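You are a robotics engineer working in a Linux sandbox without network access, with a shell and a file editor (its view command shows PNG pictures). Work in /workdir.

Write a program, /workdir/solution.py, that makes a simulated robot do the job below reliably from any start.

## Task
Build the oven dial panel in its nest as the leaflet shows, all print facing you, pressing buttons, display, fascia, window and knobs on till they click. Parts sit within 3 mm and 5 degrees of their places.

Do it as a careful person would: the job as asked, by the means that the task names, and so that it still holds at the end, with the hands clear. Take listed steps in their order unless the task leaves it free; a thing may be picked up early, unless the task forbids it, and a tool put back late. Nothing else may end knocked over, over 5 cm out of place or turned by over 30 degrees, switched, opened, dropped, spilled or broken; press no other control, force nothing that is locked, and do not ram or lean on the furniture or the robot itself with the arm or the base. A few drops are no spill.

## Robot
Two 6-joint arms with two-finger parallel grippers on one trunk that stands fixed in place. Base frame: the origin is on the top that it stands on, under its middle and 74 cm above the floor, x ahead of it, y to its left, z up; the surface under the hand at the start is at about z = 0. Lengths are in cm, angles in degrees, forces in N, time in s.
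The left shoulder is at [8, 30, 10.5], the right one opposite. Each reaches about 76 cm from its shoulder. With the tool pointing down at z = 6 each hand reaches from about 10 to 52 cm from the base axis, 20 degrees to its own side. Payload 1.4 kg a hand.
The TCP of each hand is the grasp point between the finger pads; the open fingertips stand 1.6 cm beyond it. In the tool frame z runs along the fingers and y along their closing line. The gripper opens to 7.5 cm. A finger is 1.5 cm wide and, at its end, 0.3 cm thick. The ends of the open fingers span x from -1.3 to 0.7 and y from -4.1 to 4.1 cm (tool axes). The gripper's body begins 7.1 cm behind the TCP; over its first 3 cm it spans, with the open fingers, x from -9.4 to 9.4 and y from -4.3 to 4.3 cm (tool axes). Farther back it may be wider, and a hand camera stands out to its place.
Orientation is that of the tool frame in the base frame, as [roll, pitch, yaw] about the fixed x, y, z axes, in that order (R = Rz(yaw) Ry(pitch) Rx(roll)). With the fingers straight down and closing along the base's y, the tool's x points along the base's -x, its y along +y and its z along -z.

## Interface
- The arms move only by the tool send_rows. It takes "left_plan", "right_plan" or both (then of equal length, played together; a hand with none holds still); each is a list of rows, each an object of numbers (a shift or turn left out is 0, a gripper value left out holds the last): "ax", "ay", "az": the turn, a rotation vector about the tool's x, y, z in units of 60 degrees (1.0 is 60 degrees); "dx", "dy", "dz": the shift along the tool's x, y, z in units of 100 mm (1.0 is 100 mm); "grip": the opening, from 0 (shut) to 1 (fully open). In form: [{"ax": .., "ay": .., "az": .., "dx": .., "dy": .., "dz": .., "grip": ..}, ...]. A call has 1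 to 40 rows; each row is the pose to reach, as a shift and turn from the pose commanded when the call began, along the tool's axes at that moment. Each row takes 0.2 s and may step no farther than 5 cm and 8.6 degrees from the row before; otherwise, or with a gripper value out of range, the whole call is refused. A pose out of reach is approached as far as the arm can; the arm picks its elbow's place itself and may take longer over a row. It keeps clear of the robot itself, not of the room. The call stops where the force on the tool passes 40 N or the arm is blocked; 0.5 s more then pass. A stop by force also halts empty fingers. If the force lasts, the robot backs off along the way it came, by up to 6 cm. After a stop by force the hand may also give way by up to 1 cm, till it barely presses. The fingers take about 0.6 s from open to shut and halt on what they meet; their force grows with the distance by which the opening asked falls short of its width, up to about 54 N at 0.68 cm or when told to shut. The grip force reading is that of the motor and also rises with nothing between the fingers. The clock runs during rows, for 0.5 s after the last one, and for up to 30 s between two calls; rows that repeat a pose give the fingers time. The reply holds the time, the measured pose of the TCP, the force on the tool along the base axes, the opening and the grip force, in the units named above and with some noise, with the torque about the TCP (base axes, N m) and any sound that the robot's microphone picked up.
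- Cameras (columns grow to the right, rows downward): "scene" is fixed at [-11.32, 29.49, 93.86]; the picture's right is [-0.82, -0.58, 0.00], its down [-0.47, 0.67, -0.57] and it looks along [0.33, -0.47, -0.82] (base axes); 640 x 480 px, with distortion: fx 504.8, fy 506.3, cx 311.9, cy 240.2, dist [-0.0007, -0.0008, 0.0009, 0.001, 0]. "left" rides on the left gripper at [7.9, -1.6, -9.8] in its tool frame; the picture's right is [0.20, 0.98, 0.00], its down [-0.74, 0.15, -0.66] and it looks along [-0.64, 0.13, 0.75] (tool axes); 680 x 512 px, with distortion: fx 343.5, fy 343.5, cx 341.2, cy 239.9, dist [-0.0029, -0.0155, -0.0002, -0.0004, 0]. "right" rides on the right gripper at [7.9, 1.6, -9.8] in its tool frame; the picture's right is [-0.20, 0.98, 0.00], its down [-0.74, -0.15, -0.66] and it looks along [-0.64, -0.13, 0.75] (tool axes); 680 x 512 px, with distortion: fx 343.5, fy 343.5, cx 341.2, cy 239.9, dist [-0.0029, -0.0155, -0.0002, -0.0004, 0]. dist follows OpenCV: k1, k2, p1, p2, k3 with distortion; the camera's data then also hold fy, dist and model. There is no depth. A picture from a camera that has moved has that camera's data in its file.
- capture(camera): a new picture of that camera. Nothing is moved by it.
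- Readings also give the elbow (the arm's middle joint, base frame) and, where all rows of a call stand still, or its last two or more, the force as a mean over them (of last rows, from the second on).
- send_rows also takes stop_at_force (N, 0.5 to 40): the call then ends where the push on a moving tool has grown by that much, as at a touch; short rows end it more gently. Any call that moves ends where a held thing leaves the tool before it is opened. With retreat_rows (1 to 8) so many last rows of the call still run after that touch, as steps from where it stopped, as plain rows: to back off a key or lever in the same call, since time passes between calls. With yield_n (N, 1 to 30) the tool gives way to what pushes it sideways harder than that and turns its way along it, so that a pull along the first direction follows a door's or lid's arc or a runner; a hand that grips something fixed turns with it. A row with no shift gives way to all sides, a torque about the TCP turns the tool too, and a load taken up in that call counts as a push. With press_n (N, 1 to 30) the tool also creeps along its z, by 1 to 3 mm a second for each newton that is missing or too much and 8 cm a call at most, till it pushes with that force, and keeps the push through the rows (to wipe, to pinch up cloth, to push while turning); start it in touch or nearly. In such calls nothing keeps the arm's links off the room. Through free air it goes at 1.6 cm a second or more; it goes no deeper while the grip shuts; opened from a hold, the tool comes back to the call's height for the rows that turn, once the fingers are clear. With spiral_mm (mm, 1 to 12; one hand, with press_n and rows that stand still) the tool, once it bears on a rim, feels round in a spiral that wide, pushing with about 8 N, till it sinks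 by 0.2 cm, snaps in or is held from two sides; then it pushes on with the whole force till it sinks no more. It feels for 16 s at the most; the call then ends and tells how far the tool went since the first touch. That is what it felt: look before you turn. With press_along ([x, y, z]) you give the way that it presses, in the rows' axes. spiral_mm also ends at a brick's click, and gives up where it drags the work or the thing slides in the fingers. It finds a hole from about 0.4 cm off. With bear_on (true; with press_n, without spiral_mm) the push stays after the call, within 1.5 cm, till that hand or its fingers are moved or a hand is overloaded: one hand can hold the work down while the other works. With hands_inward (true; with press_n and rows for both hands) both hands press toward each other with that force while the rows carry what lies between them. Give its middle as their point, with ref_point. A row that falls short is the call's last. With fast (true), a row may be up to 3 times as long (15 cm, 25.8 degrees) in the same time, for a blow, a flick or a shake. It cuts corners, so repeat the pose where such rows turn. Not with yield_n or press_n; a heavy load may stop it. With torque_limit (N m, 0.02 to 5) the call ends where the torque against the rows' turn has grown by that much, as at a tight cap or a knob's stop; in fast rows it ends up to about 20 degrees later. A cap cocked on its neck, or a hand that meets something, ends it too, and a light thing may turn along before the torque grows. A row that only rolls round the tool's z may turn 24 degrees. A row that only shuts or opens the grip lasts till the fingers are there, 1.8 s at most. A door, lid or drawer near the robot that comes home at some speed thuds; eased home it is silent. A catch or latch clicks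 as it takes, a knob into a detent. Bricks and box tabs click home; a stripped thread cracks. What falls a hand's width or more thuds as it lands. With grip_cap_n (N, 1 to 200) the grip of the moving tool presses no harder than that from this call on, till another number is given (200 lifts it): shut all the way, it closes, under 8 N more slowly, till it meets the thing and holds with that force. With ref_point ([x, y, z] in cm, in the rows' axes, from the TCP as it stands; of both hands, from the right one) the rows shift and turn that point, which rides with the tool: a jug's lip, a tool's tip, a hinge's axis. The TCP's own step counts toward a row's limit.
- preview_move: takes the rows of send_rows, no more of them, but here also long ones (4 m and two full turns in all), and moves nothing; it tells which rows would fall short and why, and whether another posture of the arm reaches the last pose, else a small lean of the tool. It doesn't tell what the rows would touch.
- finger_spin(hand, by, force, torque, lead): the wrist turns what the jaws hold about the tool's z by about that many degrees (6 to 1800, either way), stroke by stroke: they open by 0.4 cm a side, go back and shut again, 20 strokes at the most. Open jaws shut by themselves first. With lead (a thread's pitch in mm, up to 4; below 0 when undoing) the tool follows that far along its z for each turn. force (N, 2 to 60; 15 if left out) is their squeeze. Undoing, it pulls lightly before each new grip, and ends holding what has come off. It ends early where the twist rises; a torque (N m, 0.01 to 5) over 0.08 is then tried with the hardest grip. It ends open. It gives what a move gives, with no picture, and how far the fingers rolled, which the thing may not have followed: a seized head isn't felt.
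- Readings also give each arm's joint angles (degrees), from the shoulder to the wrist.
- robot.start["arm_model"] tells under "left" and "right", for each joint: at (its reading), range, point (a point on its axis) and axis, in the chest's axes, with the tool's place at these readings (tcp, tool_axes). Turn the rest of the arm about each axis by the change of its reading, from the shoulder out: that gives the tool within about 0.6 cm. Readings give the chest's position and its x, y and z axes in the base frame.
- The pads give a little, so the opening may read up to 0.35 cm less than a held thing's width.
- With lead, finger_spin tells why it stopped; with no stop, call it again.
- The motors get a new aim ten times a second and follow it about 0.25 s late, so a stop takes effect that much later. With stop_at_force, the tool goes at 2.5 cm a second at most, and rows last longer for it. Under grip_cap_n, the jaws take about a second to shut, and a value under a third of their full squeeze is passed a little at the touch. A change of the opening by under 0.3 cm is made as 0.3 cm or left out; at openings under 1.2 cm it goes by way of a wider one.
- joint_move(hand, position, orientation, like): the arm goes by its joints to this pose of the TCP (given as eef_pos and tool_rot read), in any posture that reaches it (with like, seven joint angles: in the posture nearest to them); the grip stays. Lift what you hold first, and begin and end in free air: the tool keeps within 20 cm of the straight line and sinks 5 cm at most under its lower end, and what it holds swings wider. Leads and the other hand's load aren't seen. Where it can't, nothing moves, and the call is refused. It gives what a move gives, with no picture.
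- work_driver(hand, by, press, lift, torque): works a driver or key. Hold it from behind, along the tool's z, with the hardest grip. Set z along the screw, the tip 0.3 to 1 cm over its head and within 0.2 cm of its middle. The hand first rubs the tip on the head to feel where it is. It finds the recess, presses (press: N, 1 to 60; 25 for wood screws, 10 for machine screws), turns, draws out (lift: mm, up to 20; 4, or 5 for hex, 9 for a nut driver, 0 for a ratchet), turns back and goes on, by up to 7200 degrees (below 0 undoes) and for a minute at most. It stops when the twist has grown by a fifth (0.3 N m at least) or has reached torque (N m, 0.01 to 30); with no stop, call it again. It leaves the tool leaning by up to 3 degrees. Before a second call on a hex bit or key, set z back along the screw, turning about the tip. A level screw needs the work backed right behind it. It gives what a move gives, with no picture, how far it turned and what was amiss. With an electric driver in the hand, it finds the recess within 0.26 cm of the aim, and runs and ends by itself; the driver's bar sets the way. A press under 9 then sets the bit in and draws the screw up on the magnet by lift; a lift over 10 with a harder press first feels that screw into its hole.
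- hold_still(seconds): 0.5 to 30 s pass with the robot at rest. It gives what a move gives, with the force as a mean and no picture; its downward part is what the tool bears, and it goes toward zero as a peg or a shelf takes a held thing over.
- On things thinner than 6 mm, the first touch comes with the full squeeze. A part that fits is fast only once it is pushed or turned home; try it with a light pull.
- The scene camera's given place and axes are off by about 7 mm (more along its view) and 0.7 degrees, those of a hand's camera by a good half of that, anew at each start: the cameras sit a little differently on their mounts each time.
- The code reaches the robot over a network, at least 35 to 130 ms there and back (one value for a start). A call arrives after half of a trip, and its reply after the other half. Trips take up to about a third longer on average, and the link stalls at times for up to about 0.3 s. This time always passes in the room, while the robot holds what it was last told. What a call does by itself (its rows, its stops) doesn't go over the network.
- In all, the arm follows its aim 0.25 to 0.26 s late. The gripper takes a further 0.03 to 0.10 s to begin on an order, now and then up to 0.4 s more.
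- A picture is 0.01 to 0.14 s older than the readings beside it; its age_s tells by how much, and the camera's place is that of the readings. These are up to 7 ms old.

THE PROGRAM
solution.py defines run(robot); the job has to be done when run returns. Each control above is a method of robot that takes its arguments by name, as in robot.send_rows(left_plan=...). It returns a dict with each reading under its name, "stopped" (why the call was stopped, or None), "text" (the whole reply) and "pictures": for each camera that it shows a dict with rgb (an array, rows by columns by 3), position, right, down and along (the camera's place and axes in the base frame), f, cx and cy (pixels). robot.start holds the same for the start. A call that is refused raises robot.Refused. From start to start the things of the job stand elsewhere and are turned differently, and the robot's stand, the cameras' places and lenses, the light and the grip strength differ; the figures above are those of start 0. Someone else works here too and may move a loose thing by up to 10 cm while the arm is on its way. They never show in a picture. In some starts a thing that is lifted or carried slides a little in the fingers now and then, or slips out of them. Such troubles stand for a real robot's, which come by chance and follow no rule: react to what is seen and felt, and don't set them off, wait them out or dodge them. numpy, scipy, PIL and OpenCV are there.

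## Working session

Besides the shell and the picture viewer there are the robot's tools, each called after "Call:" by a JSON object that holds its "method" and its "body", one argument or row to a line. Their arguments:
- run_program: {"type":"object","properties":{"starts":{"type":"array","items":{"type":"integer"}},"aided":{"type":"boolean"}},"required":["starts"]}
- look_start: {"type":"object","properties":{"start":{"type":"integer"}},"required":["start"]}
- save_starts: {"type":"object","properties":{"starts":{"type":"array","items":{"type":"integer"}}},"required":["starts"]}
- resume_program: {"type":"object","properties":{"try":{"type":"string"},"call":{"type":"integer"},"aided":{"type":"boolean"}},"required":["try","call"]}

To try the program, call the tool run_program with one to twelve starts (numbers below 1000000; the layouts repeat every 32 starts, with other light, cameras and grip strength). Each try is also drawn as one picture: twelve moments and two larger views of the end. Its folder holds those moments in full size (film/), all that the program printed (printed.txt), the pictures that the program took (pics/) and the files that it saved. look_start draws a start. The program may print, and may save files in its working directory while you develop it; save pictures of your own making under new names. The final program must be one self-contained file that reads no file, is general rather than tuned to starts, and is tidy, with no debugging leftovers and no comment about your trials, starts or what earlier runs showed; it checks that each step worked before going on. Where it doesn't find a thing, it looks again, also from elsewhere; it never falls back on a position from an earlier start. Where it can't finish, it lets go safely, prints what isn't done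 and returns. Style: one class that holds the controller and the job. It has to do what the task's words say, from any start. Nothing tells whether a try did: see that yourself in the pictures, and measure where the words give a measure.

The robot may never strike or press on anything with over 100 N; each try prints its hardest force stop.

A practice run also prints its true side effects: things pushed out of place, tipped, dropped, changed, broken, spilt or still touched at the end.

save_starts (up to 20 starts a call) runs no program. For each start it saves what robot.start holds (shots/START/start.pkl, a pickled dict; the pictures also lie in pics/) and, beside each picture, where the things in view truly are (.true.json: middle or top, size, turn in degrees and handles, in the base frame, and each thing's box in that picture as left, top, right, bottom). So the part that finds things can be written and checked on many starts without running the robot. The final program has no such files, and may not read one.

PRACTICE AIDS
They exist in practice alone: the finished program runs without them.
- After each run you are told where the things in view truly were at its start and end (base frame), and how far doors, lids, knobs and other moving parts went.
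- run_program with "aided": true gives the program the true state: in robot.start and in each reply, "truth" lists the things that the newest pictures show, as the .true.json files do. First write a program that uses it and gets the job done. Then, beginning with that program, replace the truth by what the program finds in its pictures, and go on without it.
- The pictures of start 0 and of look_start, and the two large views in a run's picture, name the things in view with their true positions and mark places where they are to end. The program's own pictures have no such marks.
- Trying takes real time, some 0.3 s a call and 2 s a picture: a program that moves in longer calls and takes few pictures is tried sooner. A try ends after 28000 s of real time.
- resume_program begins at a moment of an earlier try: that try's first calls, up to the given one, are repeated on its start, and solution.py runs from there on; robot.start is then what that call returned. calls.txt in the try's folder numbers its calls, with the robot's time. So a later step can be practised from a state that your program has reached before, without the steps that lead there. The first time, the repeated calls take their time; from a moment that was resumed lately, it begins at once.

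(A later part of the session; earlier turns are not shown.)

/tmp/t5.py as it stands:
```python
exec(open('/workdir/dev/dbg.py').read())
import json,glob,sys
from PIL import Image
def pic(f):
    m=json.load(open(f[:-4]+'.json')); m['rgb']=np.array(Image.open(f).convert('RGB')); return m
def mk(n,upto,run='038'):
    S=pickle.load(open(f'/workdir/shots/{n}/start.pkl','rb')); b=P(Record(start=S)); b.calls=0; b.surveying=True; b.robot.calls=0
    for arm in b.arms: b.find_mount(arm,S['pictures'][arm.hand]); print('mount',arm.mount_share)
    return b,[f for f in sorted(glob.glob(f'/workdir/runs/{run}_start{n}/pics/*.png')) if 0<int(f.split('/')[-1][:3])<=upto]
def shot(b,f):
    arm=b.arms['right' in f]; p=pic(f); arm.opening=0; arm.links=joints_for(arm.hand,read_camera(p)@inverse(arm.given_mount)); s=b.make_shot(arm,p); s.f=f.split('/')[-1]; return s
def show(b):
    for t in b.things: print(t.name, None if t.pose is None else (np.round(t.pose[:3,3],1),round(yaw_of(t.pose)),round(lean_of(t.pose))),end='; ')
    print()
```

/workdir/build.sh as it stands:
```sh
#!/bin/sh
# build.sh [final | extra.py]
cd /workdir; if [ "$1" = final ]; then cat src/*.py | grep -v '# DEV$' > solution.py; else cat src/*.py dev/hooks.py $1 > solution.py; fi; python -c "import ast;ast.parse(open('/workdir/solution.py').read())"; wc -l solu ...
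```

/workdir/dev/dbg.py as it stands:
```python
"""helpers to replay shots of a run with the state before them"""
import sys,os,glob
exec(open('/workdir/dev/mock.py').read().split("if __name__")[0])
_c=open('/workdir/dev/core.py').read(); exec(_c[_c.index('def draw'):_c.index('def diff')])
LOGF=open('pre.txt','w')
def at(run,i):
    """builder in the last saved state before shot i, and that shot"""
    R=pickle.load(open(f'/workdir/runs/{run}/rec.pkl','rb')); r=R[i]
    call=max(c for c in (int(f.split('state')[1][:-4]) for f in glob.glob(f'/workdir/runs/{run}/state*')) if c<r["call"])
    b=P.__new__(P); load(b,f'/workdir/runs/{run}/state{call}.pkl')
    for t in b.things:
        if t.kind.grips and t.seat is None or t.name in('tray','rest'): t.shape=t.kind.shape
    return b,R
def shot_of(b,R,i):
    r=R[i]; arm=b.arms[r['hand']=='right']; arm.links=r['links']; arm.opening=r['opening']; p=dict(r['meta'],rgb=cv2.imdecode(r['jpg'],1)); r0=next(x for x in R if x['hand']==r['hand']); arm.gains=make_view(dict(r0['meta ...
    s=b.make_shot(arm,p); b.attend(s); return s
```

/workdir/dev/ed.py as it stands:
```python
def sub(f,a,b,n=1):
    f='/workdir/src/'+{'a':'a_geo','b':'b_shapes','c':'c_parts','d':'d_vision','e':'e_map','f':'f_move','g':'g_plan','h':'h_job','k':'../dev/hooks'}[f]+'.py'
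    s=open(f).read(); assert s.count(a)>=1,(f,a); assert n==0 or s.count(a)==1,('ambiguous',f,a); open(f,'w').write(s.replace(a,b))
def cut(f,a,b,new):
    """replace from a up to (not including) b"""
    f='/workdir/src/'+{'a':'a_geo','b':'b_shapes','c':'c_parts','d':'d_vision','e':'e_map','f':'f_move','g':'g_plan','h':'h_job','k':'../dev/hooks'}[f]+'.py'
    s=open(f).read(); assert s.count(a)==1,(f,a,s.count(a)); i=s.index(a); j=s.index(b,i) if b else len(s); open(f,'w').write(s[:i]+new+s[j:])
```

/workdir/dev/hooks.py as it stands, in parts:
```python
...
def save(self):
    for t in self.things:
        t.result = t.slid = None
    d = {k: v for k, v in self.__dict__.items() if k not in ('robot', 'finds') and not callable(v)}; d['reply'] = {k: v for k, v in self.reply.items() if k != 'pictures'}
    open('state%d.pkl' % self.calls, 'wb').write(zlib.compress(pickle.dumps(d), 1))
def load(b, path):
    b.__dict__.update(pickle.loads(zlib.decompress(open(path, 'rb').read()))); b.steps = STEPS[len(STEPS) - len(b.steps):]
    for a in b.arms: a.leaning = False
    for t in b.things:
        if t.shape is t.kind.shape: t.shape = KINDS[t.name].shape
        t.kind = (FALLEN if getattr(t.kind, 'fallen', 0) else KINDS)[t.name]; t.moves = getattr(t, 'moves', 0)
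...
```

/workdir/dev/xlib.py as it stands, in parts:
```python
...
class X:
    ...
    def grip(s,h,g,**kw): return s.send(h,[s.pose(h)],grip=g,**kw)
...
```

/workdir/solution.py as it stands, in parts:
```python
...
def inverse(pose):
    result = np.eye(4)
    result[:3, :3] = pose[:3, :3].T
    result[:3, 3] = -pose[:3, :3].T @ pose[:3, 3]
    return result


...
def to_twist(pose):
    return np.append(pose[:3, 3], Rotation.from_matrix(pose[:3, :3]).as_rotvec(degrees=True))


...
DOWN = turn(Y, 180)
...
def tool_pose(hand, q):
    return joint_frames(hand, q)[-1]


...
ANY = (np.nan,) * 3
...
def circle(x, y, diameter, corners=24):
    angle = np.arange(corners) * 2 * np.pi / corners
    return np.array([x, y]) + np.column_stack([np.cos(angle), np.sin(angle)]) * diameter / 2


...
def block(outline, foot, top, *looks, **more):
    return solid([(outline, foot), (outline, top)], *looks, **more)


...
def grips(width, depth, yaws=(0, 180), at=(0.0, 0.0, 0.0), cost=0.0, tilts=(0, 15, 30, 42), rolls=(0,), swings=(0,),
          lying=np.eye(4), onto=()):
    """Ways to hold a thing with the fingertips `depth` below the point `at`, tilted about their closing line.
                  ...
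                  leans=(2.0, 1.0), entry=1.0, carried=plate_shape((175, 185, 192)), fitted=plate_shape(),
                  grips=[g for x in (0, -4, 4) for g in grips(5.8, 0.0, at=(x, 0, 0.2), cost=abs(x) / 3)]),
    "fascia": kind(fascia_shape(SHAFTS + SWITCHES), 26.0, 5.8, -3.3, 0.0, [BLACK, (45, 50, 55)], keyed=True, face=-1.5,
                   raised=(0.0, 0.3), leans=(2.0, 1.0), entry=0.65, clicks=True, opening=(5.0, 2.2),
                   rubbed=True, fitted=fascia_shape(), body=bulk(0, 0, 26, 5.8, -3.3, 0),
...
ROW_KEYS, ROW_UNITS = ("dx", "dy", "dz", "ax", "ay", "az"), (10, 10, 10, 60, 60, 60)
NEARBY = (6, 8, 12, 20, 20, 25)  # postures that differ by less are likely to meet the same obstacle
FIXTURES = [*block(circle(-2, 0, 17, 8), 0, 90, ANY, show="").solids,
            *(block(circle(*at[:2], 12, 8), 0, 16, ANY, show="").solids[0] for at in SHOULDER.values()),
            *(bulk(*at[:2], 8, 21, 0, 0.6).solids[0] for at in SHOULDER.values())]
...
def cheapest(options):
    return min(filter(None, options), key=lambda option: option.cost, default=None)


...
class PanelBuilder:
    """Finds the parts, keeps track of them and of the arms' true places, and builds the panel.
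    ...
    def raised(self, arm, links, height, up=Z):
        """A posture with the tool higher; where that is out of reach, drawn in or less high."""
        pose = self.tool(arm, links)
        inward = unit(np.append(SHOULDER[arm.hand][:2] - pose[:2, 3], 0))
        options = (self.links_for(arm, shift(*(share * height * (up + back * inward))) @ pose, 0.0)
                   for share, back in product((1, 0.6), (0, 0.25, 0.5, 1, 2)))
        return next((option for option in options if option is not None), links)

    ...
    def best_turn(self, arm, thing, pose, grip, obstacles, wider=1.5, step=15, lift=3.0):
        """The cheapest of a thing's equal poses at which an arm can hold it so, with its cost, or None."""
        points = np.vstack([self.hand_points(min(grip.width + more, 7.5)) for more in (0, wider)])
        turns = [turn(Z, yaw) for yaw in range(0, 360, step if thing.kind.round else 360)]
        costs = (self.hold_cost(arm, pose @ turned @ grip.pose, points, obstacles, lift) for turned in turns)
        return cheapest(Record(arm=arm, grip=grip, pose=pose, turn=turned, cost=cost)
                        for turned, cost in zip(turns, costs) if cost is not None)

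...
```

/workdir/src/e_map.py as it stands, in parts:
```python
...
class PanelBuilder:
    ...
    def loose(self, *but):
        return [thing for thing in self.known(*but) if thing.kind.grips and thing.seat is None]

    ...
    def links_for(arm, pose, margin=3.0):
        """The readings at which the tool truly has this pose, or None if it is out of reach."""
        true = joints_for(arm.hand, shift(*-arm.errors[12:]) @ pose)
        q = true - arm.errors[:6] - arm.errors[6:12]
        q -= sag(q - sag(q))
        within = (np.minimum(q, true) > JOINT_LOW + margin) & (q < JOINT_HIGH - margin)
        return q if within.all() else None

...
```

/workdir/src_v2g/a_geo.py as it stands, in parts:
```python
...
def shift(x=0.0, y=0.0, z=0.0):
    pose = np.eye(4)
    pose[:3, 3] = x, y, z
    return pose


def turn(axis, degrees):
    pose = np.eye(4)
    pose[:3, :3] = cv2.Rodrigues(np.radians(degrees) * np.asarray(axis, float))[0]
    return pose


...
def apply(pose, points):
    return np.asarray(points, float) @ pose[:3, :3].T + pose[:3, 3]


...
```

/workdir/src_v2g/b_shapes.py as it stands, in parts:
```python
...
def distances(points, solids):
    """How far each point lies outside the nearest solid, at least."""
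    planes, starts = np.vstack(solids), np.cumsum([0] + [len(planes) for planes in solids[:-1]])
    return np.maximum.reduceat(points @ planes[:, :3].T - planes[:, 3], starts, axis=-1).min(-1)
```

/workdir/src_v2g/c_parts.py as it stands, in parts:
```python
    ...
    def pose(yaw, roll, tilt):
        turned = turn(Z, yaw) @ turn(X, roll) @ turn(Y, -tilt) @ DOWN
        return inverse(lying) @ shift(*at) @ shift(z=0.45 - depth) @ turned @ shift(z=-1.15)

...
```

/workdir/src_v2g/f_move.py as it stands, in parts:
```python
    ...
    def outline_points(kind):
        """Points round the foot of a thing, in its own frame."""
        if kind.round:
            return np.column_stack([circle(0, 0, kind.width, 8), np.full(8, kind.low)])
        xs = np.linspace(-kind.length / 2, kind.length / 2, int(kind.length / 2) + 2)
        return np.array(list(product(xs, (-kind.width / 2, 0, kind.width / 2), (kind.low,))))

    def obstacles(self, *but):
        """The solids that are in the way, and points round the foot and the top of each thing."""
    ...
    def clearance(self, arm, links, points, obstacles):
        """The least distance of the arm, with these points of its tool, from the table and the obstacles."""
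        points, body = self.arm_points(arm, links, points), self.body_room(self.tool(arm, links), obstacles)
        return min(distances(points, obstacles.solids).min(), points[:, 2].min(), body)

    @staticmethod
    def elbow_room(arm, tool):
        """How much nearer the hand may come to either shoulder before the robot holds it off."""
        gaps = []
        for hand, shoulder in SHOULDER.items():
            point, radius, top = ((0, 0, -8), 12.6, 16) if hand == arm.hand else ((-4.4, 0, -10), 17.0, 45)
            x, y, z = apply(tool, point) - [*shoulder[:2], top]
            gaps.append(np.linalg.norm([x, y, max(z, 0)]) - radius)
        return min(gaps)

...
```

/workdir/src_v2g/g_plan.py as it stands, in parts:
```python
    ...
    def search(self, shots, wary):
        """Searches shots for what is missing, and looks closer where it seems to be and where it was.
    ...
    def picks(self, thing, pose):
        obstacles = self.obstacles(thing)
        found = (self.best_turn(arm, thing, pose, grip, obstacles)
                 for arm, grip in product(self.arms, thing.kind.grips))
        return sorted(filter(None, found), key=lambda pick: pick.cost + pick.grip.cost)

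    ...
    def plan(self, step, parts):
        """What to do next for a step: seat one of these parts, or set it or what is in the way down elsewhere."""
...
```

```bash
cd /workdir && grep -l "preview_move" /tmp/*.py dev/*.py src*/*.py 2>/dev/null | head; grep -rh "out of reach" runs/0[23]*/log.txt | cut -c1-260 | sort | uniq -c | sort -rn | head -8; cat > /tmp/t10.py <<'E'
exec(open('/tmp/t5.py').read())
b,F=mk(160,28); shots=[shot(b,f) for f in F]; b.look_closer=lambda p,backs:None
b.search(shots,True); t=b.named['plate']; t.pose=shift(9,4.7,0)@turn(Z,-83)
for a in b.arms: print(a.errors[12:])
pickle.dump(0,open('/tmp/zz','wb'))
for p in b.picks(t,t.pose)[:14]:
    T=p.pose@p.turn@p.grip.pose; q=b.links_for(p.arm,T); print(p.arm.hand,'%.1f %.1f'%(p.cost,p.grip.cost),np.round(T[:3,3],1),'x',np.round(T[:3,0],2),'z',np.round(T[:3,2],2),np.round(q),'room %.1f'%b.elbow_room(p.arm,T))
w=b.plan(b.steps[0],[t]); T=w.pick.pose@w.pick.turn@w.pick.grip.pose; print(w.pick.arm.hand,w.seats,w.cost,np.round(T[:3,3],1),np.round(T[:3,0],2),np.round(T[:3,2],2))
E
cd dev; export OMP_NUM_THREADS=1 OPENBLAS_NUM_THREADS=1; python /tmp/t10.py; python - <<'E'
import json,glob
for f in sorted(glob.glob('/workdir/runs/038_start160/pics/*_left.json')):
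    m=json.load(open(f)); n=int(f.split('/')[-1][:3])
    if n>90 and m['position'][2]<27: print(n,[round(x,1) for x in m['position']],[round(x,2) for x in m['along']],end=' | ')
E
sed -n 1,110p ../src/h_job.py
```

```text
dev/e1.py
dev/x1.py
      2 <run_path>.Hitch: a straight move is out of reach
      2     raise Hitch("a straight move is out of reach")
      1 HITCH the arm met something: left hand out of reach, approached as far as the arm can call 406 shot 125 in build>advance>take>travel>send
      1 HITCH the arm met something: left hand out of reach, approached as far as the arm can call 396 shot 93 in build>advance>seat>insert>settle>steer>send
      1 HITCH the arm met something: left hand out of reach, approached as far as the arm can call 367 shot 111 in build>advance>take>travel>send
      1 HITCH the arm met something: left hand out of reach, approached as far as the arm can call 2235 shot 371 in build>survey>clear_hands>withdraw>set_down>travel>send
      1 HITCH a straight move is out of reach call 391 shot 91 in build>advance>seat>insert>glide
      1 HITCH a straight move is out of reach call 1175 shot 213 in build>advance>seat>press>glide
mount 0.8455495054991417
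mount 0.8475846074884499
[-0.8   0.06  0.39]
[ 0.88 -0.08  0.08]
left 3.7 5.7 [8.4 9.4 1.5] x [-0.09  0.74 -0.67] z [ 0.08 -0.66 -0.74] [-80. -42. 165.  17.  -2.  -4.] room 2.8
left False 14.09470920143214 [8.4 9.4 1.5] [-0.09  0.74 -0.67] [ 0.08 -0.66 -0.74]
111 [11.9, 10.5, 21.2] [0.31, -0.56, -0.77] | 114 [37.5, 10.3, 22.2] [0.1, 0.65, -0.76] | 116 [36.3, 6.7, 22.7] [0.16, 0.63, -0.76] | 193 [40.8, 37.1, 21.4] [-0.39, 0.52, -0.76] | 196 [0.8, 15.4, 23.2] [0.65, -0.17, -0.74] | 238 [53.5, 34.1, 25.7] [-0.1, 0.64, -0.76] | 241 [0.7, 15.7, 23.3] [0.66, -0.17, -0.74] | 245 [37.8, 10.2, 22.8] [0.09, 0.64, -0.76] | 285 [53.3, 33.7, 25.8] [-0.1, 0.64, -0.76] | 288 [0.6, 15.6, 23.3] [0.65, -0.16, -0.74] | 292 [37.9, 10.3, 22.7] [0.09, 0.64, -0.76] | 331 [50.7, 33.8, 25.6] [-0.12, 0.64, -0.76] | 334 [0.7, 15.6, 23.4] [0.66, -0.16, -0.74] | 338 [37.6, 9.8, 22.8] [0.11, 0.64, -0.76] | 377 [52.5, 34.0, 25.9] [-0.1, 0.64, -0.76] | 380 [0.6, 15.7, 23.4] [0.65, -0.17, -0.74] | 424 [0.7, 15.6, 23.4] [0.66, -0.16, -0.73] | 
    # ------------------------------------------------------------ taking, setting down and seating

    def posture(self, arm, tool):
        links = self.links_for(arm, tool, 0.5)
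        if links is None:
            raise Hitch("a place is out of reach")
        return links

    def examine(self, arm, thing):
        """Looks at a loose part from near by, and finds it there anew."""
        shot = self.look(arm)
        result = self.seek(shot, thing, thing.pose, 0.6, 240)
        thing.result = result  # DEV
        if result.share < (0.3 if thing.kind.round else 0.45) or result.count < 13:
            self.refuted.append((thing.name, thing.pose[:2, 3]))
            if sum(name == thing.name for name, _ in self.refuted) > 1:
                raise self.mishap(thing, "the %s again isn't where it was")
            raise Hitch("the %s isn't where it was" % thing.name)
        self.accept(shot, thing, result)

    def take(self, thing, pick):
        """Grips a part and lifts it. False if it lies so differently that the grip has to be planned anew."""
        arm, grip = pick.arm, pick.grip

        def goal(height):
            """The grip, drawn up between the fingers."""
            pose = thing.pose @ pick.turn
            return shift(*(height * upward(pose @ grip.shut))) @ pose @ grip.pose

        opening = min(grip.width + 1.5, 7.5)
        self.travel(arm, self.posture(arm, shift(z=3.0) @ goal(0)), opening)
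        self.examine(arm, thing)
        change = to_twist(inverse(pick.pose) @ thing.pose)
        if (np.linalg.norm(change[:3]) > 1.5 or np.linalg.norm(change[3:]) > 15
                or self.hold_cost(arm, goal(0), self.hand_points(opening - 0.5), self.obstacles(thing), 2.0) is None):
            return False
        self.glide(arm, goal(1.8))
        if not self.measure(self.look(arm), thing):
            self.examine(arm, thing)
        self.settle(arm, goal(1.6), TIPS, grip.width / 2, 0.2)
        self.glide(arm, goal(0))
        if self.above(arm, goal(0), TIPS) > 0.6:
            raise self.mishap(thing, "the fingers met something over the %s")
        self.settle(arm, goal(0), TIPS, grip.width / 2, 0.07)
        self.set_fingers(arm, 0.0)
        if not grip.width - 0.5 < arm.opening < grip.width + 0.2 + grip.skew / 25:
            raise self.mishap(thing, "the fingers missed the %s")
        # Shutting centres the part between the pads and squares it to them.
        thing.pose = thing.pose @ pick.turn
        slope, lever = self.relation(arm, arm.links, thing), adjoint(grip.pose @ shift(*TIPS))
        off = to_twist(inverse(thing.pose @ grip.pose) @ self.tool(arm)) * [1, 0, 1, 0, 1, 0]
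        thing.taken = thing.grasp = inverse(grip.shut @ to_pose(off))
        seating = spread(*[0.05 + grip.skew / 80] * 3, 0.7 + grip.skew / 2, 2.5, 0.7 + grip.skew / 2)
        thing.taken_doubt = slope @ self.doubt @ slope.T / 2 + lever @ seating @ lever.T
        thing.slid_doubt = thing.taken_doubt + lever @ spread(0.25, 0, 0.3, 0, 8, 0) @ lever.T
        thing.pick, thing.squeezed = pick, arm.opening
        arm.held, thing.pose = thing, None
        self.rise(arm, 5.0 if thing.kind.fallen else 3.0)
        thing.kind = thing.kind if grip.onto else KINDS[thing.name]
        return True

    def above(self, arm, goal, point):
        """How much higher a point of the tool is than at the goal."""
        return (apply(self.tool(arm), point) - apply(goal, point))[2]

    def lower(self, arm, goal, point, stages):
        """Lowers the tool toward a pose, to these heights over it, till something bears it; returns its last height."""
        for stage in stages:
            slack = arm.slack
            for _ in range(2):  # friction in the joints may hold the tool back once
                self.glide(arm, shift(z=stage) @ goal, 0.3)
                left = self.above(arm, goal, point)
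                self.staged(arm, goal, point, stage)  # DEV
                if left < stage + 0.2:
                    break
            else:
                arm.slack = slack
                break
        return left

    def release(self, arm, room):
        """Opens the fingers and lifts them clear."""
        thing, arm.held = arm.held, None
        self.put(thing, self.tool(arm) @ thing.grasp, spread(0.3, 0.3, 0.2, 3, 3, 3))
        self.set_fingers(arm, thing.pick.grip.width + room)
        self.rise(arm, 5.0 if thing.kind.fallen else 3.0)

    def set_down(self, arm, pose):
        thing = arm.held
        thing.moves += 1
        self.travel(arm, self.posture(arm, shift(z=3.0) @ pose @ inverse(thing.grasp)))
        self.look(arm)
        self.glide(arm, shift(z=1.2) @ pose @ inverse(thing.grasp))
        self.lower(arm, pose @ inverse(thing.grasp), TIPS, (0.4, -0.1))
        self.ease(arm)
        self.release(arm, 1.5)
        self.examine(arm, thing)

    def jostle_board(self):
        """A push may shift the board a little on its posts."""
        if self.board.seat is not None:
            self.loosen(self.board, spread(0.04, 0.04, 0.01, 0, 0, 0.15))

    def check_panel(self, arm, step):
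        """Looks at the panel. A board that has come off its posts has to be fitted anew."""
        shot, board = self.look(arm), self.board
        if not {"nest", "board"} & set(shot.shows):
            raise Hitch("the panel can't be seen")
        if step.base == "board" and "board" not in shot.shows and self.named["fascia"].seat is None:
```

```bash
cd /workdir && cat > /tmp/t11.py <<'E'
import json,numpy as np,cv2
from PIL import Image
ims=[]
for n in ('160','0','3','8','1004','1013','1017','22'):
    m=json.load(open(f'/workdir/shots/{n}/pics/000_scene.json')); im=np.array(Image.open(f'/workdir/shots/{n}/pics/000_scene.png').convert('RGB'))
    R=np.array([m['right'],m['down'],m['along']])
    def pr(p):
        c=(np.array(p,float)-m['position'])@R.T; return np.stack([m['cx']+m['f']*c[...,0]/c[...,2],m['cy']+m['f']*c[...,1]/c[...,2]],-1)
    c=pr([0,0,8]); k=2.5; big=cv2.resize(im,None,fx=k,fy=k,interpolation=cv2.INTER_CUBIC); big=np.clip(big*1.5,0,255).astype(np.uint8)
    a=np.linspace(0,6.283,40)
    for z,r,col in ((0,5,(255,0,0)),(5,5,(255,255,0)),(10,2,(0,255,0)),(20,2,(0,255,0)),(30,2,(0,255,0))):
        cv2.polylines(big,[np.int32(pr(np.column_stack([r*np.cos(a),r*np.sin(a),z+0*a]))*k)],True,col,1)
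    big=np.pad(big,((400,400),(400,400),(0,0))); x,y=np.int32(c*k)+400; ims.append(big[y-260:y+200,x-180:x+180]); print(n,np.round(m['position']))
Image.fromarray(np.vstack([np.hstack(ims[:4]),np.hstack(ims[4:])])).save('/workdir/view/a.png')
E
python /tmp/t11.py; grep -n "preview_move" -B3 -A8 dev/x1.py | head -50; grep -n "def plate_shape" -A16 src/c_parts.py; grep -n "def circle" -A5 src/*.py
```

```text
160 [-15.  46.  78.]
0 [-11.  29.  94.]
3 [-37. -55.  45.]
8 [-23. -44.  79.]
1004 [  3. -47.  86.]
1013 [ -14. -106.   67.]
1017 [-10.  27. 108.]
22 [-61. -74.  88.]
13-            if q is None: continue
14-            mid=np.array([q[0]*.7,10,90,80,0,q[5]*.7]); qs=[*np.linspace(arm.command,mid,9)[1:],*np.linspace(mid,q,9)[1:]]
15-            rows=[{k: float(v/s) for (k,s),v in zip(ROW_UNITS.items(),to_twist(inverse(arm.aim)@tool_pose('left',p)))} for p in qs]
16:            try: t=robot.preview_move(left_plan=rows)['text']
17-            except robot.Refused as e: t='REFUSED '+str(e)
18-            out.append((q,np.array(qs),t))
19-    pickle.dump(out,open('prev.pkl','wb'))
26:def plate_shape(ground=None):
27-    """The plate's rim shows only against a known ground."""
28-    rims = [hollow(block(rectangle(0, 0, 26, 5.8), 0, 0.8, GREY, None, ground))] if ground else []
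29-    return joined([*rims, bulk(0, 0, 25.9, 5.7, 0, 0.25),
30-                   *(bulk(0, y, 24, 0.12, 0, 1.15) for y in (-2.55, 2.55)),
31-                   *(bulk(x, 0, 0.12, 3.9, 0, 1.15) for x in (-12.64, 12.64)),
32-                   mark(circle(*KEY, 1.81), 0.3, RED, GREY), mark(circle(*KEY, 0.96, 12), 0.3, GREY, RED),
33-                   *(block(circle(x, y, 0.4, 8), 0.3, 1.2, DARK, None, GREY, "sides foot") for x, y in POSTS),
34-                   *(bulk(x, y, 0.25, 0.25, 0.3, 2.8) for x, y in POSTS)])
35-
36-
37-def board_shape():
38-    pieces = [block(rectangle(0, 0, 24.8, 4.62), -0.17, 0, GREEN, (110, 130, 110)),
39-              block(rectangle(0, 0.4, 3.8, 0.9), 0, 0.58, BLACK, None, GREEN)]
40-    for x, y in POSTS:
41-        pieces += [mark(circle(x, y, 0.85, 12), 0, GOLD, GREEN), mark(circle(x, y, 0.5, 8), 0, BLACK, GOLD)]
42-    for x in SHAFTS:
src/b_shapes.py:16:def circle(x, y, diameter, corners=24):
src/b_shapes.py-17-    angle = np.arange(corners) * 2 * np.pi / corners
src/b_shapes.py-18-    return np.array([x, y]) + np.column_stack([np.cos(angle), np.sin(angle)]) * diameter / 2
src/b_shapes.py-19-
src/b_shapes.py-20-
src/b_shapes.py-21-def rounded(length, width, radius):
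```

View /workdir/view/a.png

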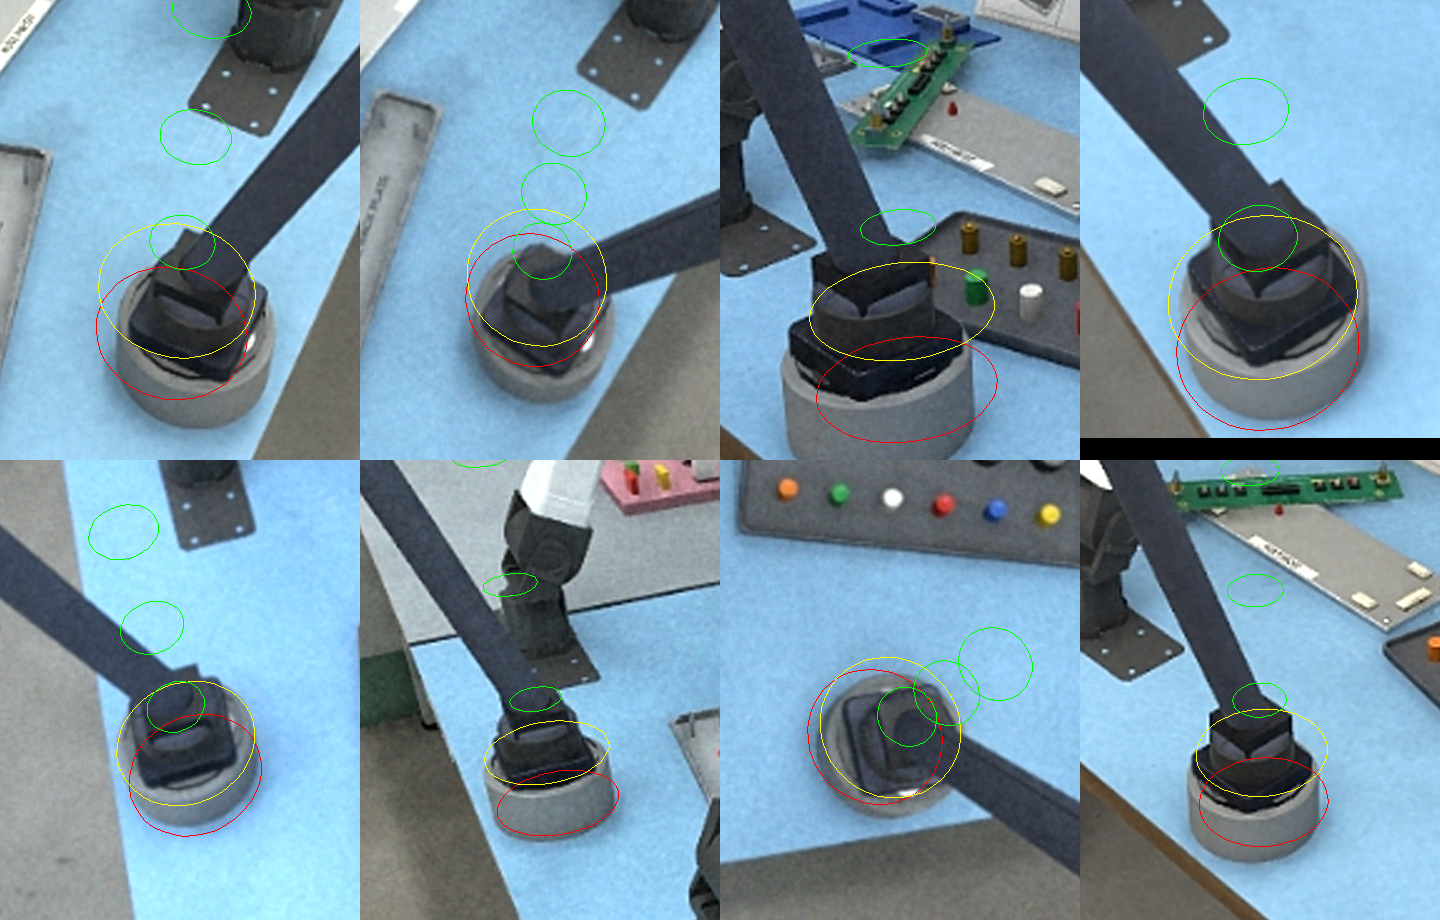

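```bash
cd /workdir/dev && cat > /tmp/e1.py <<'E'
from ed import *
sub('e','''FIXTURES = [*block(circle(-2, 0, 17, 8), 0, 90, ANY, show="").solids,
''','''FIXTURES = [*block(circle(-1.8, 0, 12.4, 12), 0, 13, ANY, show="").solids,
            *block(circle(-6, 0, 17, 8), 0, 90, ANY, show="").solids,
''')
sub('c','''                  grips=[g for x in (0, -4, 4) for g in grips(5.8, 0.0, at=(x, 0, 0.2), cost=abs(x) / 3)]),
''','''                  grips=[g for x in (0, -4, 4) for g in grips(5.8, 0.0, at=(x, 0, 0.2), cost=abs(x) / 3)]
                  + [g for x in (-7, 7) for g in grips(5.8, 0.0, at=(x, 0, 0.2), cost=5.0, tilts=(0, 20, 35))]),
''')
E
python - <<E
exec(open('/tmp/e1.py').read())
E
cd .. && cat > /tmp/x_probe.py <<'E'
MAX_HITCHES = 4
_build = PanelBuilder.build
def _probe(self):
    for arm, y in ((self.arms[0], 3.0), (self.arms[1], -3.0), (self.arms[1], 5.0)):
        for yaw in (90, -90):
            out = []
            for x in (11, 9, 7.5, 6):
                q = self.links_for(arm, shift(x, y, 1.5) @ turn(Z, yaw) @ DOWN)
                if q is None:
                    out.append('%s:none' % x); continue
                up = self.raised(arm, q, 6); mid = np.array([q[0] * .5, 10, 90, 80, 0, q[5] * .5])
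                qs = [*np.linspace(arm.command, mid, 6)[1:], *np.linspace(mid, up, 6)[1:], q]
                rows = [dict(zip(ROW_KEYS, (to_twist(inverse(arm.aim) @ tool_pose(arm.hand, p)) / ROW_UNITS).tolist())) for p in qs]
                try: t = self.robot.preview_move(**{arm.hand + '_plan': rows})['text']
                except Exception as e: t = 'ERR ' + str(e)
                out.append('%s:%s' % (x, t[:330].replace('\n', ' ')))
            open('probe.txt', 'a').write('%s y%s yaw%s\n  %s\n' % (arm.hand, y, yaw, '\n  '.join(out)))
    _build(self)
PanelBuilder.build = _probe
_adv = PanelBuilder.advance
def _advance(self):
    if self.steps[0].name != 'plate': raise RuntimeError('enough')
    _adv(self)
PanelBuilder.advance = _advance
E
./build.sh /tmp/x_probe.py; cd dev; export OMP_NUM_THREADS=1 OPENBLAS_NUM_THREADS=1; sed -n 60,135p hooks.py | cut -c1-260 | grep -n "def run" -A22; cp ../solution.py /tmp/sol_probe.py; cd ..; ./build.sh; cd dev; python /tmp/t10.py; cp /tmp/sol_probe.py ../solution.py
```

```text
2003 solution.py
38:def run(robot):
39-    global LOGF, T0
40-    LOGF = open('log.txt', 'w'); T0 = time.time(); c = Counting(robot)
41-    if RESUME:
42-        b = c.b = PanelBuilder.__new__(PanelBuilder); b.robot = c; load(b, RESUME); b.find_mount = lambda *a: 1; c.start = dict(pictures=dict(left=0, right=0))
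43-        b.survey = lambda: b.__dict__.pop('survey')
44-    else:
45-        b = c.b = PanelBuilder(c); b.calls = 0; b.surveying = False
46-    try: b.build()
47-    except Exception as e: log(traceback.format_exc()[-900:]); print('FAILED', repr(e), len(b.steps), 'left')
48-    finally:
49-        log('END calls', b.calls, 'real %.0f cpu %.0f' % (time.time() - T0, time.process_time())); pickle.dump(REC, open('rec.pkl', 'wb')); pickle.dump(CTL, open('ctl.pkl', 'wb'))
50-        print('; '.join(NOTES))
1979 solution.py
mount 0.8455495054991417
mount 0.8475846074884499
[-0.8   0.06  0.39]
[ 0.88 -0.08  0.08]
right 0.7 0.6 [9.  5.  1.8] x [ 0.12 -0.96  0.26] z [ 0.03 -0.26 -0.97] [89. 45. 70. 78. -4.  7.] room 1.3
right 0.2 1.9 [8.5 8.4 1.8] x [ 0.12 -0.96 -0.26] z [-0.03  0.26 -0.97] [88. 24. 99. 41.  0.  8.] room 3.1
right 1.2 1.3 [8.5 8.7 1.8] x [ 0.12 -0.99 -0.  ] z [-0.  0. -1.] [89. 38. 77. 63. -2.  7.] room 0.1
right 1.1 3.6 [8.6 8.1 1.6] x [ 0.11 -0.86 -0.5 ] z [-0.06  0.5  -0.87] [ 87.  13. 118.  18.   3.   8.] room 6.2
left 2.2 3.6 [8.4 9.2 1.6] x [-0.11  0.86 -0.5 ] z [ 0.06 -0.5  -0.87] [-80. -28. 154.  26.  -1.  -3.] room 4.3
right 0.9 6.0 [ 8.2 11.3  1.7] x [ 0.11 -0.93 -0.34] z [-0.04  0.34 -0.94] [88. 26. 97. 36.  1.  7.] room 1.2
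right 0.8 8.1 [ 8.2 11.   1.6] x [ 0.1  -0.81 -0.57] z [-0.07  0.57 -0.82] [ 87.  15. 117.  12.   4.   7.] room 4.3
left 3.7 5.7 [8.4 9.4 1.5] x [-0.09  0.74 -0.67] z [ 0.08 -0.66 -0.74] [-80. -42. 165.  17.  -2.  -4.] room 2.8
right True 2.717812529075979 [9.  5.  1.8] [ 0.12 -0.96  0.26] [ 0.03 -0.26 -0.97]
```

Call:
{"method": "run_program", "body": {
  "starts": [160]
}}

```text
start 160: the program ran to its end; ended at 136 s after 63 calls; force stops 0; side effects: none; picture: runs/040_start160/film.png
truly, at the start (base frame, cm): grey back plate middle [15.0, 2.4, 1.4], turned -73.0 degrees; dial board middle [38.5, 13.9, 3.1], turned -93.0 degrees; brass spacer middle [23.8, -42.8, 1.3], turned -82.0 degrees; brass spacer middle [24.4, -46.6, 1.3], turned -82.0 degrees; brass spacer middle [25.0, -50.4, 1.3], turned -82.0 degrees; brass spacer middle [25.5, -54.1, 1.3], turned -82.0 degrees; red button middle [20.4, -55.5, 1.3], turned -82.0 degrees; orange button middle [18.7, -43.6, 1.3], turned -82.0 degrees; yellow button middle [21.6, -63.4, 1.3], turned -82.0 degrees; white button middle [19.9, -51.5, 1.3], turned -82.0 degrees; blue button middle [21.0, -59.4, 1.3], turned -82.0 degrees; green button middle [19.3, -47.6, 1.3], turned -82.0 degrees; silver-topped knob middle [26.1, -58.2, 1.3], turned -82.0 degrees; silver-topped knob middle [26.8, -62.8, 1.3], turned -82.0 degrees; digit display middle [58.4, 9.6, 0.6], turned -84.0 degrees; black fascia middle [40.1, -50.0, 1.7], turned 96.0 degrees
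truly, at the end (base frame, cm): grey back plate middle [28.5, -20.5, 2.2], turned -90.0 degrees; dial board middle [38.5, 13.9, 3.1], turned -93.0 degrees; brass spacer middle [23.8, -42.8, 1.3], turned -82.0 degrees; brass spacer middle [24.4, -46.6, 1.3], turned -82.0 degrees; brass spacer middle [25.0, -50.4, 1.3], turned -82.0 degrees; brass spacer middle [25.5, -54.1, 1.3], turned -82.0 degrees; red button middle [20.4, -55.5, 1.3], turned -82.0 degrees; orange button middle [18.7, -43.6, 1.3], turned -82.0 degrees; yellow button middle [21.6, -63.4, 1.3], turned -82.0 degrees; white button middle [19.9, -51.5, 1.3], turned -82.0 degrees; blue button middle [21.0, -59.4, 1.3], turned -82.0 degrees; green button middle [19.3, -47.6, 1.3], turned -82.0 degrees; silver-topped knob middle [26.1, -58.2, 1.3], turned -82.0 degrees; silver-topped knob middle [26.8, -62.8, 1.3], turned -82.0 degrees; digit display middle [58.4, 9.6, 0.6], turned -84.0 degrees; black fascia middle [40.1, -50.0, 1.7], turned 96.0 degrees
FAILED RuntimeError('enough') 16 left
```

```bash
cd /workdir && cat runs/040_start160/probe.txt | cut -c1-300; cut -c1-200 runs/040_start160/log.txt | tail -40
```

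```text
left y3.0 yaw90
  11:none
  9:none
  7.5:none
  6:none
left y3.0 yaw-90
  11:every row is in reach
  9:left hand would fall short: row 11 (row 11: the arm would meet the robot's body; short by 4.4 cm and 0.0 degrees; no clear posture reaches the last pose from here)
  7.5:left hand would fall short: row 10, 11 (row 10: the arm would meet the robot's body; short by 0.6 cm and 1.0 degrees; no clear posture reaches the last pose from here)
  6:left hand would fall short: row 10, 11 (row 10: the arm would meet the robot's body; short by 1.9 cm and 4.0 degrees; no clear posture reaches the last pose from here)
right y-3.0 yaw90
  11:every row is in reach
  9:right hand would fall short: row 11 (row 11: the arm would meet the robot's body; short by 4.6 cm and 0.0 degrees; no clear posture reaches the last pose from here)
  7.5:right hand would fall short: row 10, 11 (row 10: the arm would meet the robot's body; short by 0.5 cm and 1.0 degrees; no clear posture reaches the last pose from here)
  6:right hand would fall short: row 10, 11 (row 10: the arm would meet the robot's body; short by 1.8 cm and 4.0 degrees; no clear posture reaches the last pose from here)
right y-3.0 yaw-90
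  11:none
  9:none
  7.5:none
  6:none
right y5.0 yaw90
  11:every row is in reach
  9:every row is in reach
  7.5:right hand would fall short: row 11 (row 11: the arm would meet the robot's body; short by 1.8 cm and 0.0 degrees; no clear posture reaches the last pose from here; it does with the tool turned by [-15.0, 0.0, 0.0] degrees about the base axes)
  6:right hand would fall short: row 11 (row 11: the arm would meet the robot's body; short by 4.9 cm and 0.0 degrees; no clear posture reaches the last pose from here)
right y5.0 yaw-90
  11:none
  9:none
  7.5:none
  6:none
      #12 plate s0.75 n167 True moved [ 0.02  0.03  0.08 -0.3   0.43  0.01]
    settle 0 calls [-0.1   0.05  0.06] [-0.17  0.04 -0.07]
    settle 0 calls [ 0.05 -0.   -0.01] [-0.13  0.03 -0.17]
    taken: w 5.74 off [-0.07  0.    0.12  0.    0.14  0.  ]
  seat plate q [ 33.   1. 126.  51.  -2.  56.] call 46
      #13 held plate s0.85 n159 | s0.86 n160 vs taken [ 0.07  0.   -0.02 -0.5   0.29  0.2 ] w 5.74
      #13 nest s0.84 n55 True moved [-0.12 -0.02  0.03 -0.06  0.19 -0.18]
      #14 held plate s0.81 n151 | s0.81 n150 vs taken [ 0.07  0.   -0.01 -0.43  0.27  0.19] w 5.74
      #14 nest s0.77 n118 True moved [ 0.03  0.01  0.06  0.02  0.02 -0.18]
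    settle 1 calls [-0.02 -0.02 -0.01] [-0.41  0.07 -0.05]
      #15 held plate s0.78 n146 | s0.79 n146 vs taken [ 0.07  0.   -0.02 -0.43  0.3   0.19] w 5.74
      #15 nest s0.78 n122 True moved [-0.01  0.02  0.02 -0.11  0.   -0.03]
    settle 0 calls [-0.03 -0.03 -0.02] [-0.39  0.07 -0.03]
      stage 1.25 [-0.03 -0.01  1.21] F [0.0, 0.1, 1.1]
      stage 0.95 [-0.06 -0.03  0.87] F [0.0, 0.8, 0.5]
      stage 0.35 [-0.03 -0.    0.42] F [0.4, 0.2, 0.8]
      stage -0.10 [ 0.08  0.06 -0.05] F [0.3, -0.2, 1.7]
    lower: left -0.05 [ 0.08  0.06 -0.05] [ 0.23 -0.24  0.09] F [0.3, -0.2, 1.7]
    push 6 [-0.21  0.02 -0.21 -0.16  0.21  0.11] F [-1.6, -1.0, 6.6]
    eased [-0.17  0.08 -0.12] F [0.5, 0.4, -0.7]
      #16 nest s0.63 n197 True moved [-0.05  0.01  0.08 -0.42  0.02  0.07]
      #16 at seat plate s0.74 n165
    height seen -0.12
    SEATED plate [-0.05  0.01 -0.12 -0.71  0.12 -0.07]
Traceback (most recent call last):
  File "solution.py", line 1975, in run
    try: b.build()
         ~~~~~~~^^
  File "solution.py", line 1997, in _probe
    _build(self)
    ~~~~~~^^^^^^
  File "solution.py", line 1854, in build
    self.advance()
    ~~~~~~~~~~~~^^
  File "solution.py", line 2001, in _advance
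    if self.steps[0].name != 'plate': raise RuntimeError('enough')
                                      ^^^^^^^^^^^^^^^^^^^^^^^^^^^^
RuntimeError: enough

END calls 63 real 200 cpu 69
```

```bash
cd /workdir/dev && grep -rhoE " q \[[-0-9. ]+\]" ../runs/0[23]*/log.txt | tr -d '[]' | awk '{print $4+0, $3+0}' | sort -rn | head -8 | tr '\n' ';'; grep -n "clearance(" ../src/*.py | cut -c1-90; cat > /tmp/e1.py <<'E'
from ed import *
sub('e','''FIXTURES = [*block(circle(-1.8, 0, 12.4, 12), 0, 13, ANY, show="").solids,
''','''CHEST = np.array([0.0, 0.0, 10.5])
TRUNK_ROOM = block(circle(-2, 0, 17, 8), 0, 90, ANY, show="").solids  # which an arm on its way keeps out of
FIXTURES = [*block(circle(-1.8, 0, 12.4, 12), 0, 13, ANY, show="").solids,
''')
sub('f','''        return min(distances(points, obstacles.solids).min(), points[:, 2].min(), body)
''','''        return min(distances(points, obstacles.solids + TRUNK_ROOM).min(), points[:, 2].min(), body)
''')
sub('f','''        """How much nearer the hand may come to either shoulder before the robot holds it off."""
        gaps = []
''','''        """How much nearer the hand may come to the chest or either shoulder before the robot holds it off."""
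        gaps = [np.linalg.norm(apply(tool, point) - CHEST) - radius
                for point, radius in (((-4.4, 0, -10), 10.7), (arm.given_mount[:3, 3], 7.7))]
''')
E
python - <<E
exec(open('/tmp/e1.py').read())
E
cd ..; ./build.sh; cat > /tmp/t12.py <<'E'
exec(open('/tmp/t5.py').read())
b,F=mk(160,28); shots=[shot(b,f) for f in F]; b.look_closer=lambda p,backs:None
b.search(shots,True); t=b.named['plate']; t.pose=shift(9,4.7,0)@turn(Z,-83)
for p in b.picks(t,t.pose)[:8]:
    T=p.pose@p.turn@p.grip.pose; q=b.links_for(p.arm,T); print(p.arm.hand,'%.1f %.1f'%(p.cost,p.grip.cost),np.round(T[:3,3],1),'z',np.round(T[:3,2],2),np.round(q),'room %.1f'%b.elbow_room(p.arm,T))
for o in b.loose(t)+[b.named['rest'],b.named['tray']]: o.pose=None
rng=np.random.default_rng(0); n=0; bad=[]
while n<120:
    x,y,yaw=rng.uniform(2,14),rng.uniform(-20,20),rng.uniform(0,360); t.pose=shift(x,y,0)@turn(Z,yaw)
    pts=apply(t.pose,b.outline_points(t.kind)+[0,0,.3])
    if distances(pts,FIXTURES).min()<0.5 or pts[:,0].min()<-4: continue
    n+=1; ps=b.picks(t,t.pose)
    if not ps or ps[0].cost+ps[0].grip.cost>7: bad.append((round(x,1),round(y),round(yaw)%180,ps and round(ps[0].cost+ps[0].grip.cost)))
print(len(bad),bad)
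E
cd dev; export OMP_NUM_THREADS=1 OPENBLAS_NUM_THREADS=1; time python /tmp/t12.py
```

```text
168 15;161 14;152 -32;149 -29;149 -28;148 -30;147 0;147 -29;../src/f_move.py:166:    def clearance(self, arm, links, points, obstacles):
../src/f_move.py:223:        tight = np.array([self.clearance(arm, q, points, obstacles) f
../src/f_move.py:224:        for route in self.routes(arm, start, goal, lambda q: self.cle
../src/f_move.py:228:            spare = min(self.clearance(arm, q, points, obstacles) - g
../src/g_plan.py:54:                if links is not None and self.clearance(arm, links, po
1982 solution.py
mount 0.8455495054991417
mount 0.8475846074884499
right 1.0 0.6 [9.  5.  1.8] z [ 0.03 -0.26 -0.97] [89. 45. 70. 78. -4.  7.] room 0.8
right 1.2 1.3 [8.5 8.7 1.8] z [-0.  0. -1.] [89. 38. 77. 63. -2.  7.] room 0.1
right 1.0 1.9 [8.5 8.4 1.8] z [-0.03  0.26 -0.97] [88. 24. 99. 41.  0.  8.] room 0.8
right 2.0 3.6 [8.6 8.1 1.6] z [-0.06  0.5  -0.87] [ 87.  13. 118.  18.   3.   8.] room 0.6
left 2.2 3.6 [8.4 9.2 1.6] z [ 0.06 -0.5  -0.87] [-80. -28. 154.  26.  -1.  -3.] room 2.8
right 1.2 6.0 [ 8.2 11.3  1.7] z [-0.04  0.34 -0.94] [88. 26. 97. 36.  1.  7.] room 0.6
right 1.2 8.1 [ 8.2 11.   1.6] z [-0.07  0.57 -0.82] [ 87.  15. 117.  12.   4.   7.] room 1.7
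left 3.7 5.7 [8.4 9.4 1.5] z [ 0.08 -0.66 -0.74] [-80. -42. 165.  17.  -2.  -4.] room 2.8
10 [(8.0, 1, 103, 10), (8.2, -1, 103, 7), (8.3, -1, 80, 8), (7.8, 2, 106, 10), (7.7, 3, 97, 10), (8.1, 0, 88, 11), (8.4, -1, 88, 8), (7.5, 2, 104, 11), (8.3, -3, 94, 9), (7.3, -5, 67, 7)]
real	1m14.532s
user	1m13.965s
sys	0m0.314s
```

```bash
cd /workdir && cat > /tmp/x_post.py <<'E'
MAX_HITCHES = 4
_plan = PanelBuilder.plan
def _p(self, step, parts):
    if step.name != 'plate': raise RuntimeError('enough')
    thing = parts[0]
    if thing.moves == 0:
        x, y, yaw = (9, 4.7, -83) if thing.pose[1, 3] > 0 else (8.2, 0, -88)
        target = shift(x, y, 0) @ turn(Z, yaw); obstacles = self.obstacles(thing); opts = []
        for pick in self.picks(thing, thing.pose):
            place = self.best_turn(pick.arm, thing, target, pick.grip, obstacles, 1.0, 30)
            if place: opts.append(Record(thing=thing, pick=pick, place=place, seats=False, cost=pick.cost + place.cost + pick.grip.cost))
        if opts: return cheapest(opts)
    return _plan(self, step, parts)
PanelBuilder.plan = _p
E
./build.sh /tmp/x_post.py; rm -rf src_v2h; cp -r src src_v2h
```

```text
1996 solution.py
```

Call:
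{"method": "run_program", "body": {
  "starts": [160,181]
}}

```text
start 160: the program ran to its end; ended at 264 s after 101 calls; force stops 0; side effects: none; picture: runs/041_start160/film.png
truly, at the start (base frame, cm): grey back plate middle [15.0, 2.4, 1.4], turned -73.0 degrees; dial board middle [38.5, 13.9, 3.1], turned -93.0 degrees; brass spacer middle [23.8, -42.8, 1.3], turned -82.0 degrees; brass spacer middle [24.4, -46.6, 1.3], turned -82.0 degrees; brass spacer middle [25.0, -50.4, 1.3], turned -82.0 degrees; brass spacer middle [25.5, -54.1, 1.3], turned -82.0 degrees; red button middle [20.4, -55.5, 1.3], turned -82.0 degrees; orange button middle [18.7, -43.6, 1.3], turned -82.0 degrees; yellow button middle [21.6, -63.4, 1.3], turned -82.0 degrees; white button middle [19.9, -51.5, 1.3], turned -82.0 degrees; blue button middle [21.0, -59.4, 1.3], turned -82.0 degrees; green button middle [19.3, -47.6, 1.3], turned -82.0 degrees; silver-topped knob middle [26.1, -58.2, 1.3], turned -82.0 degrees; silver-topped knob middle [26.8, -62.8, 1.3], turned -82.0 degrees; digit display middle [58.4, 9.6, 0.6], turned -84.0 degrees; black fascia middle [40.1, -50.0, 1.7], turned 96.0 degrees
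truly, at the end (base frame, cm): grey back plate middle [28.5, -20.5, 2.2], turned -90.0 degrees; dial board middle [38.5, 13.9, 3.1], turned -93.0 degrees; brass spacer middle [23.8, -42.8, 1.3], turned -82.0 degrees; brass spacer middle [24.4, -46.6, 1.3], turned -82.0 degrees; brass spacer middle [25.0, -50.4, 1.3], turned -82.0 degrees; brass spacer middle [25.5, -54.1, 1.3], turned -82.0 degrees; red button middle [20.4, -55.5, 1.3], turned -82.0 degrees; orange button middle [18.7, -43.6, 1.3], turned -82.0 degrees; white button middle [19.9, -51.5, 1.3], turned -82.0 degrees; blue button middle [21.0, -59.4, 1.3], turned -82.0 degrees; green button middle [19.3, -47.6, 1.3], turned -82.0 degrees; silver-topped knob middle [26.1, -58.2, 1.3], turned -82.0 degrees; silver-topped knob middle [26.8, -62.8, 1.3], turned -82.0 degrees; digit display middle [58.4, 9.6, 0.6], turned -84.0 degrees; black fascia middle [40.1, -50.0, 1.7], turned 96.0 degrees; display window middle [45.1, 9.1, 1.4], turned -93.0 degrees
FAILED RuntimeError('enough') 16 left

start 181: the program ran to its end; ended at 1006 s after 303 calls; force stops 0; side effects: none; picture: runs/041_start181/film.png
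truly, at the start (base frame, cm): grey back plate middle [14.7, -4.4, 1.4], turned -94.0 degrees; dial board middle [37.2, 4.1, 3.1], turned -96.0 degrees; brass spacer middle [20.3, -48.6, 1.3], turned -85.0 degrees; brass spacer middle [20.6, -52.4, 1.3], turned -85.0 degrees; brass spacer middle [20.9, -56.2, 1.3], turned -85.0 degrees; brass spacer middle [21.2, -60.0, 1.3], turned -85.0 degrees; red button middle [16.1, -61.0, 1.3], turned -85.0 degrees; orange button middle [15.1, -49.0, 1.3], turned -85.0 degrees; yellow button middle [16.8, -69.0, 1.3], turned -85.0 degrees; white button middle [15.7, -57.0, 1.3], turned -85.0 degrees; blue button middle [16.4, -65.0, 1.3], turned -85.0 degrees; green button middle [15.4, -53.0, 1.3], turned -85.0 degrees; silver-topped knob middle [21.6, -64.0, 1.3], turned -85.0 degrees; silver-topped knob middle [22.0, -68.7, 1.3], turned -85.0 degrees; digit display middle [51.0, 17.7, 0.6], turned -54.0 degrees; black fascia middle [35.7, -61.9, 1.7], turned 115.0 degrees
truly, at the end (base frame, cm): grey back plate middle [8.2, 0.1, 1.4], turned -88.0 degrees; dial board middle [37.2, 4.1, 3.1], turned -96.0 degrees; brass spacer middle [20.3, -48.6, 1.3], turned -85.0 degrees; brass spacer middle [20.6, -52.4, 1.3], turned -85.0 degrees; brass spacer middle [20.9, -56.2, 1.3], turned -85.0 degrees; brass spacer middle [21.2, -60.0, 1.3], turned -85.0 degrees; red button middle [16.1, -61.0, 1.3], turned -85.0 degrees; orange button middle [15.1, -49.0, 1.3], turned -85.0 degrees; yellow button middle [16.8, -69.0, 1.3], turned -85.0 degrees; white button middle [15.7, -57.0, 1.3], turned -85.0 degrees; blue button middle [16.4, -65.0, 1.3], turned -85.0 degrees; green button middle [15.4, -53.0, 1.3], turned -85.0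 degrees; silver-topped knob middle [21.6, -64.0, 1.3], turned -85.0 degrees; silver-topped knob middle [22.0, -68.7, 1.3], turned -85.0 degrees; digit display middle [51.0, 17.7, 0.6], turned -54.0 degrees; black fascia middle [35.7, -61.9, 1.7], turned 115.0 degrees
FAILED RuntimeError('hitches') 17 left
H:the arm met something: right hand out of reach, approached a; H:the arm met something: right hand out of reach, approached a; H:there is no way to take the plate; H:the arm met something: right hand out of reach, approached a
```

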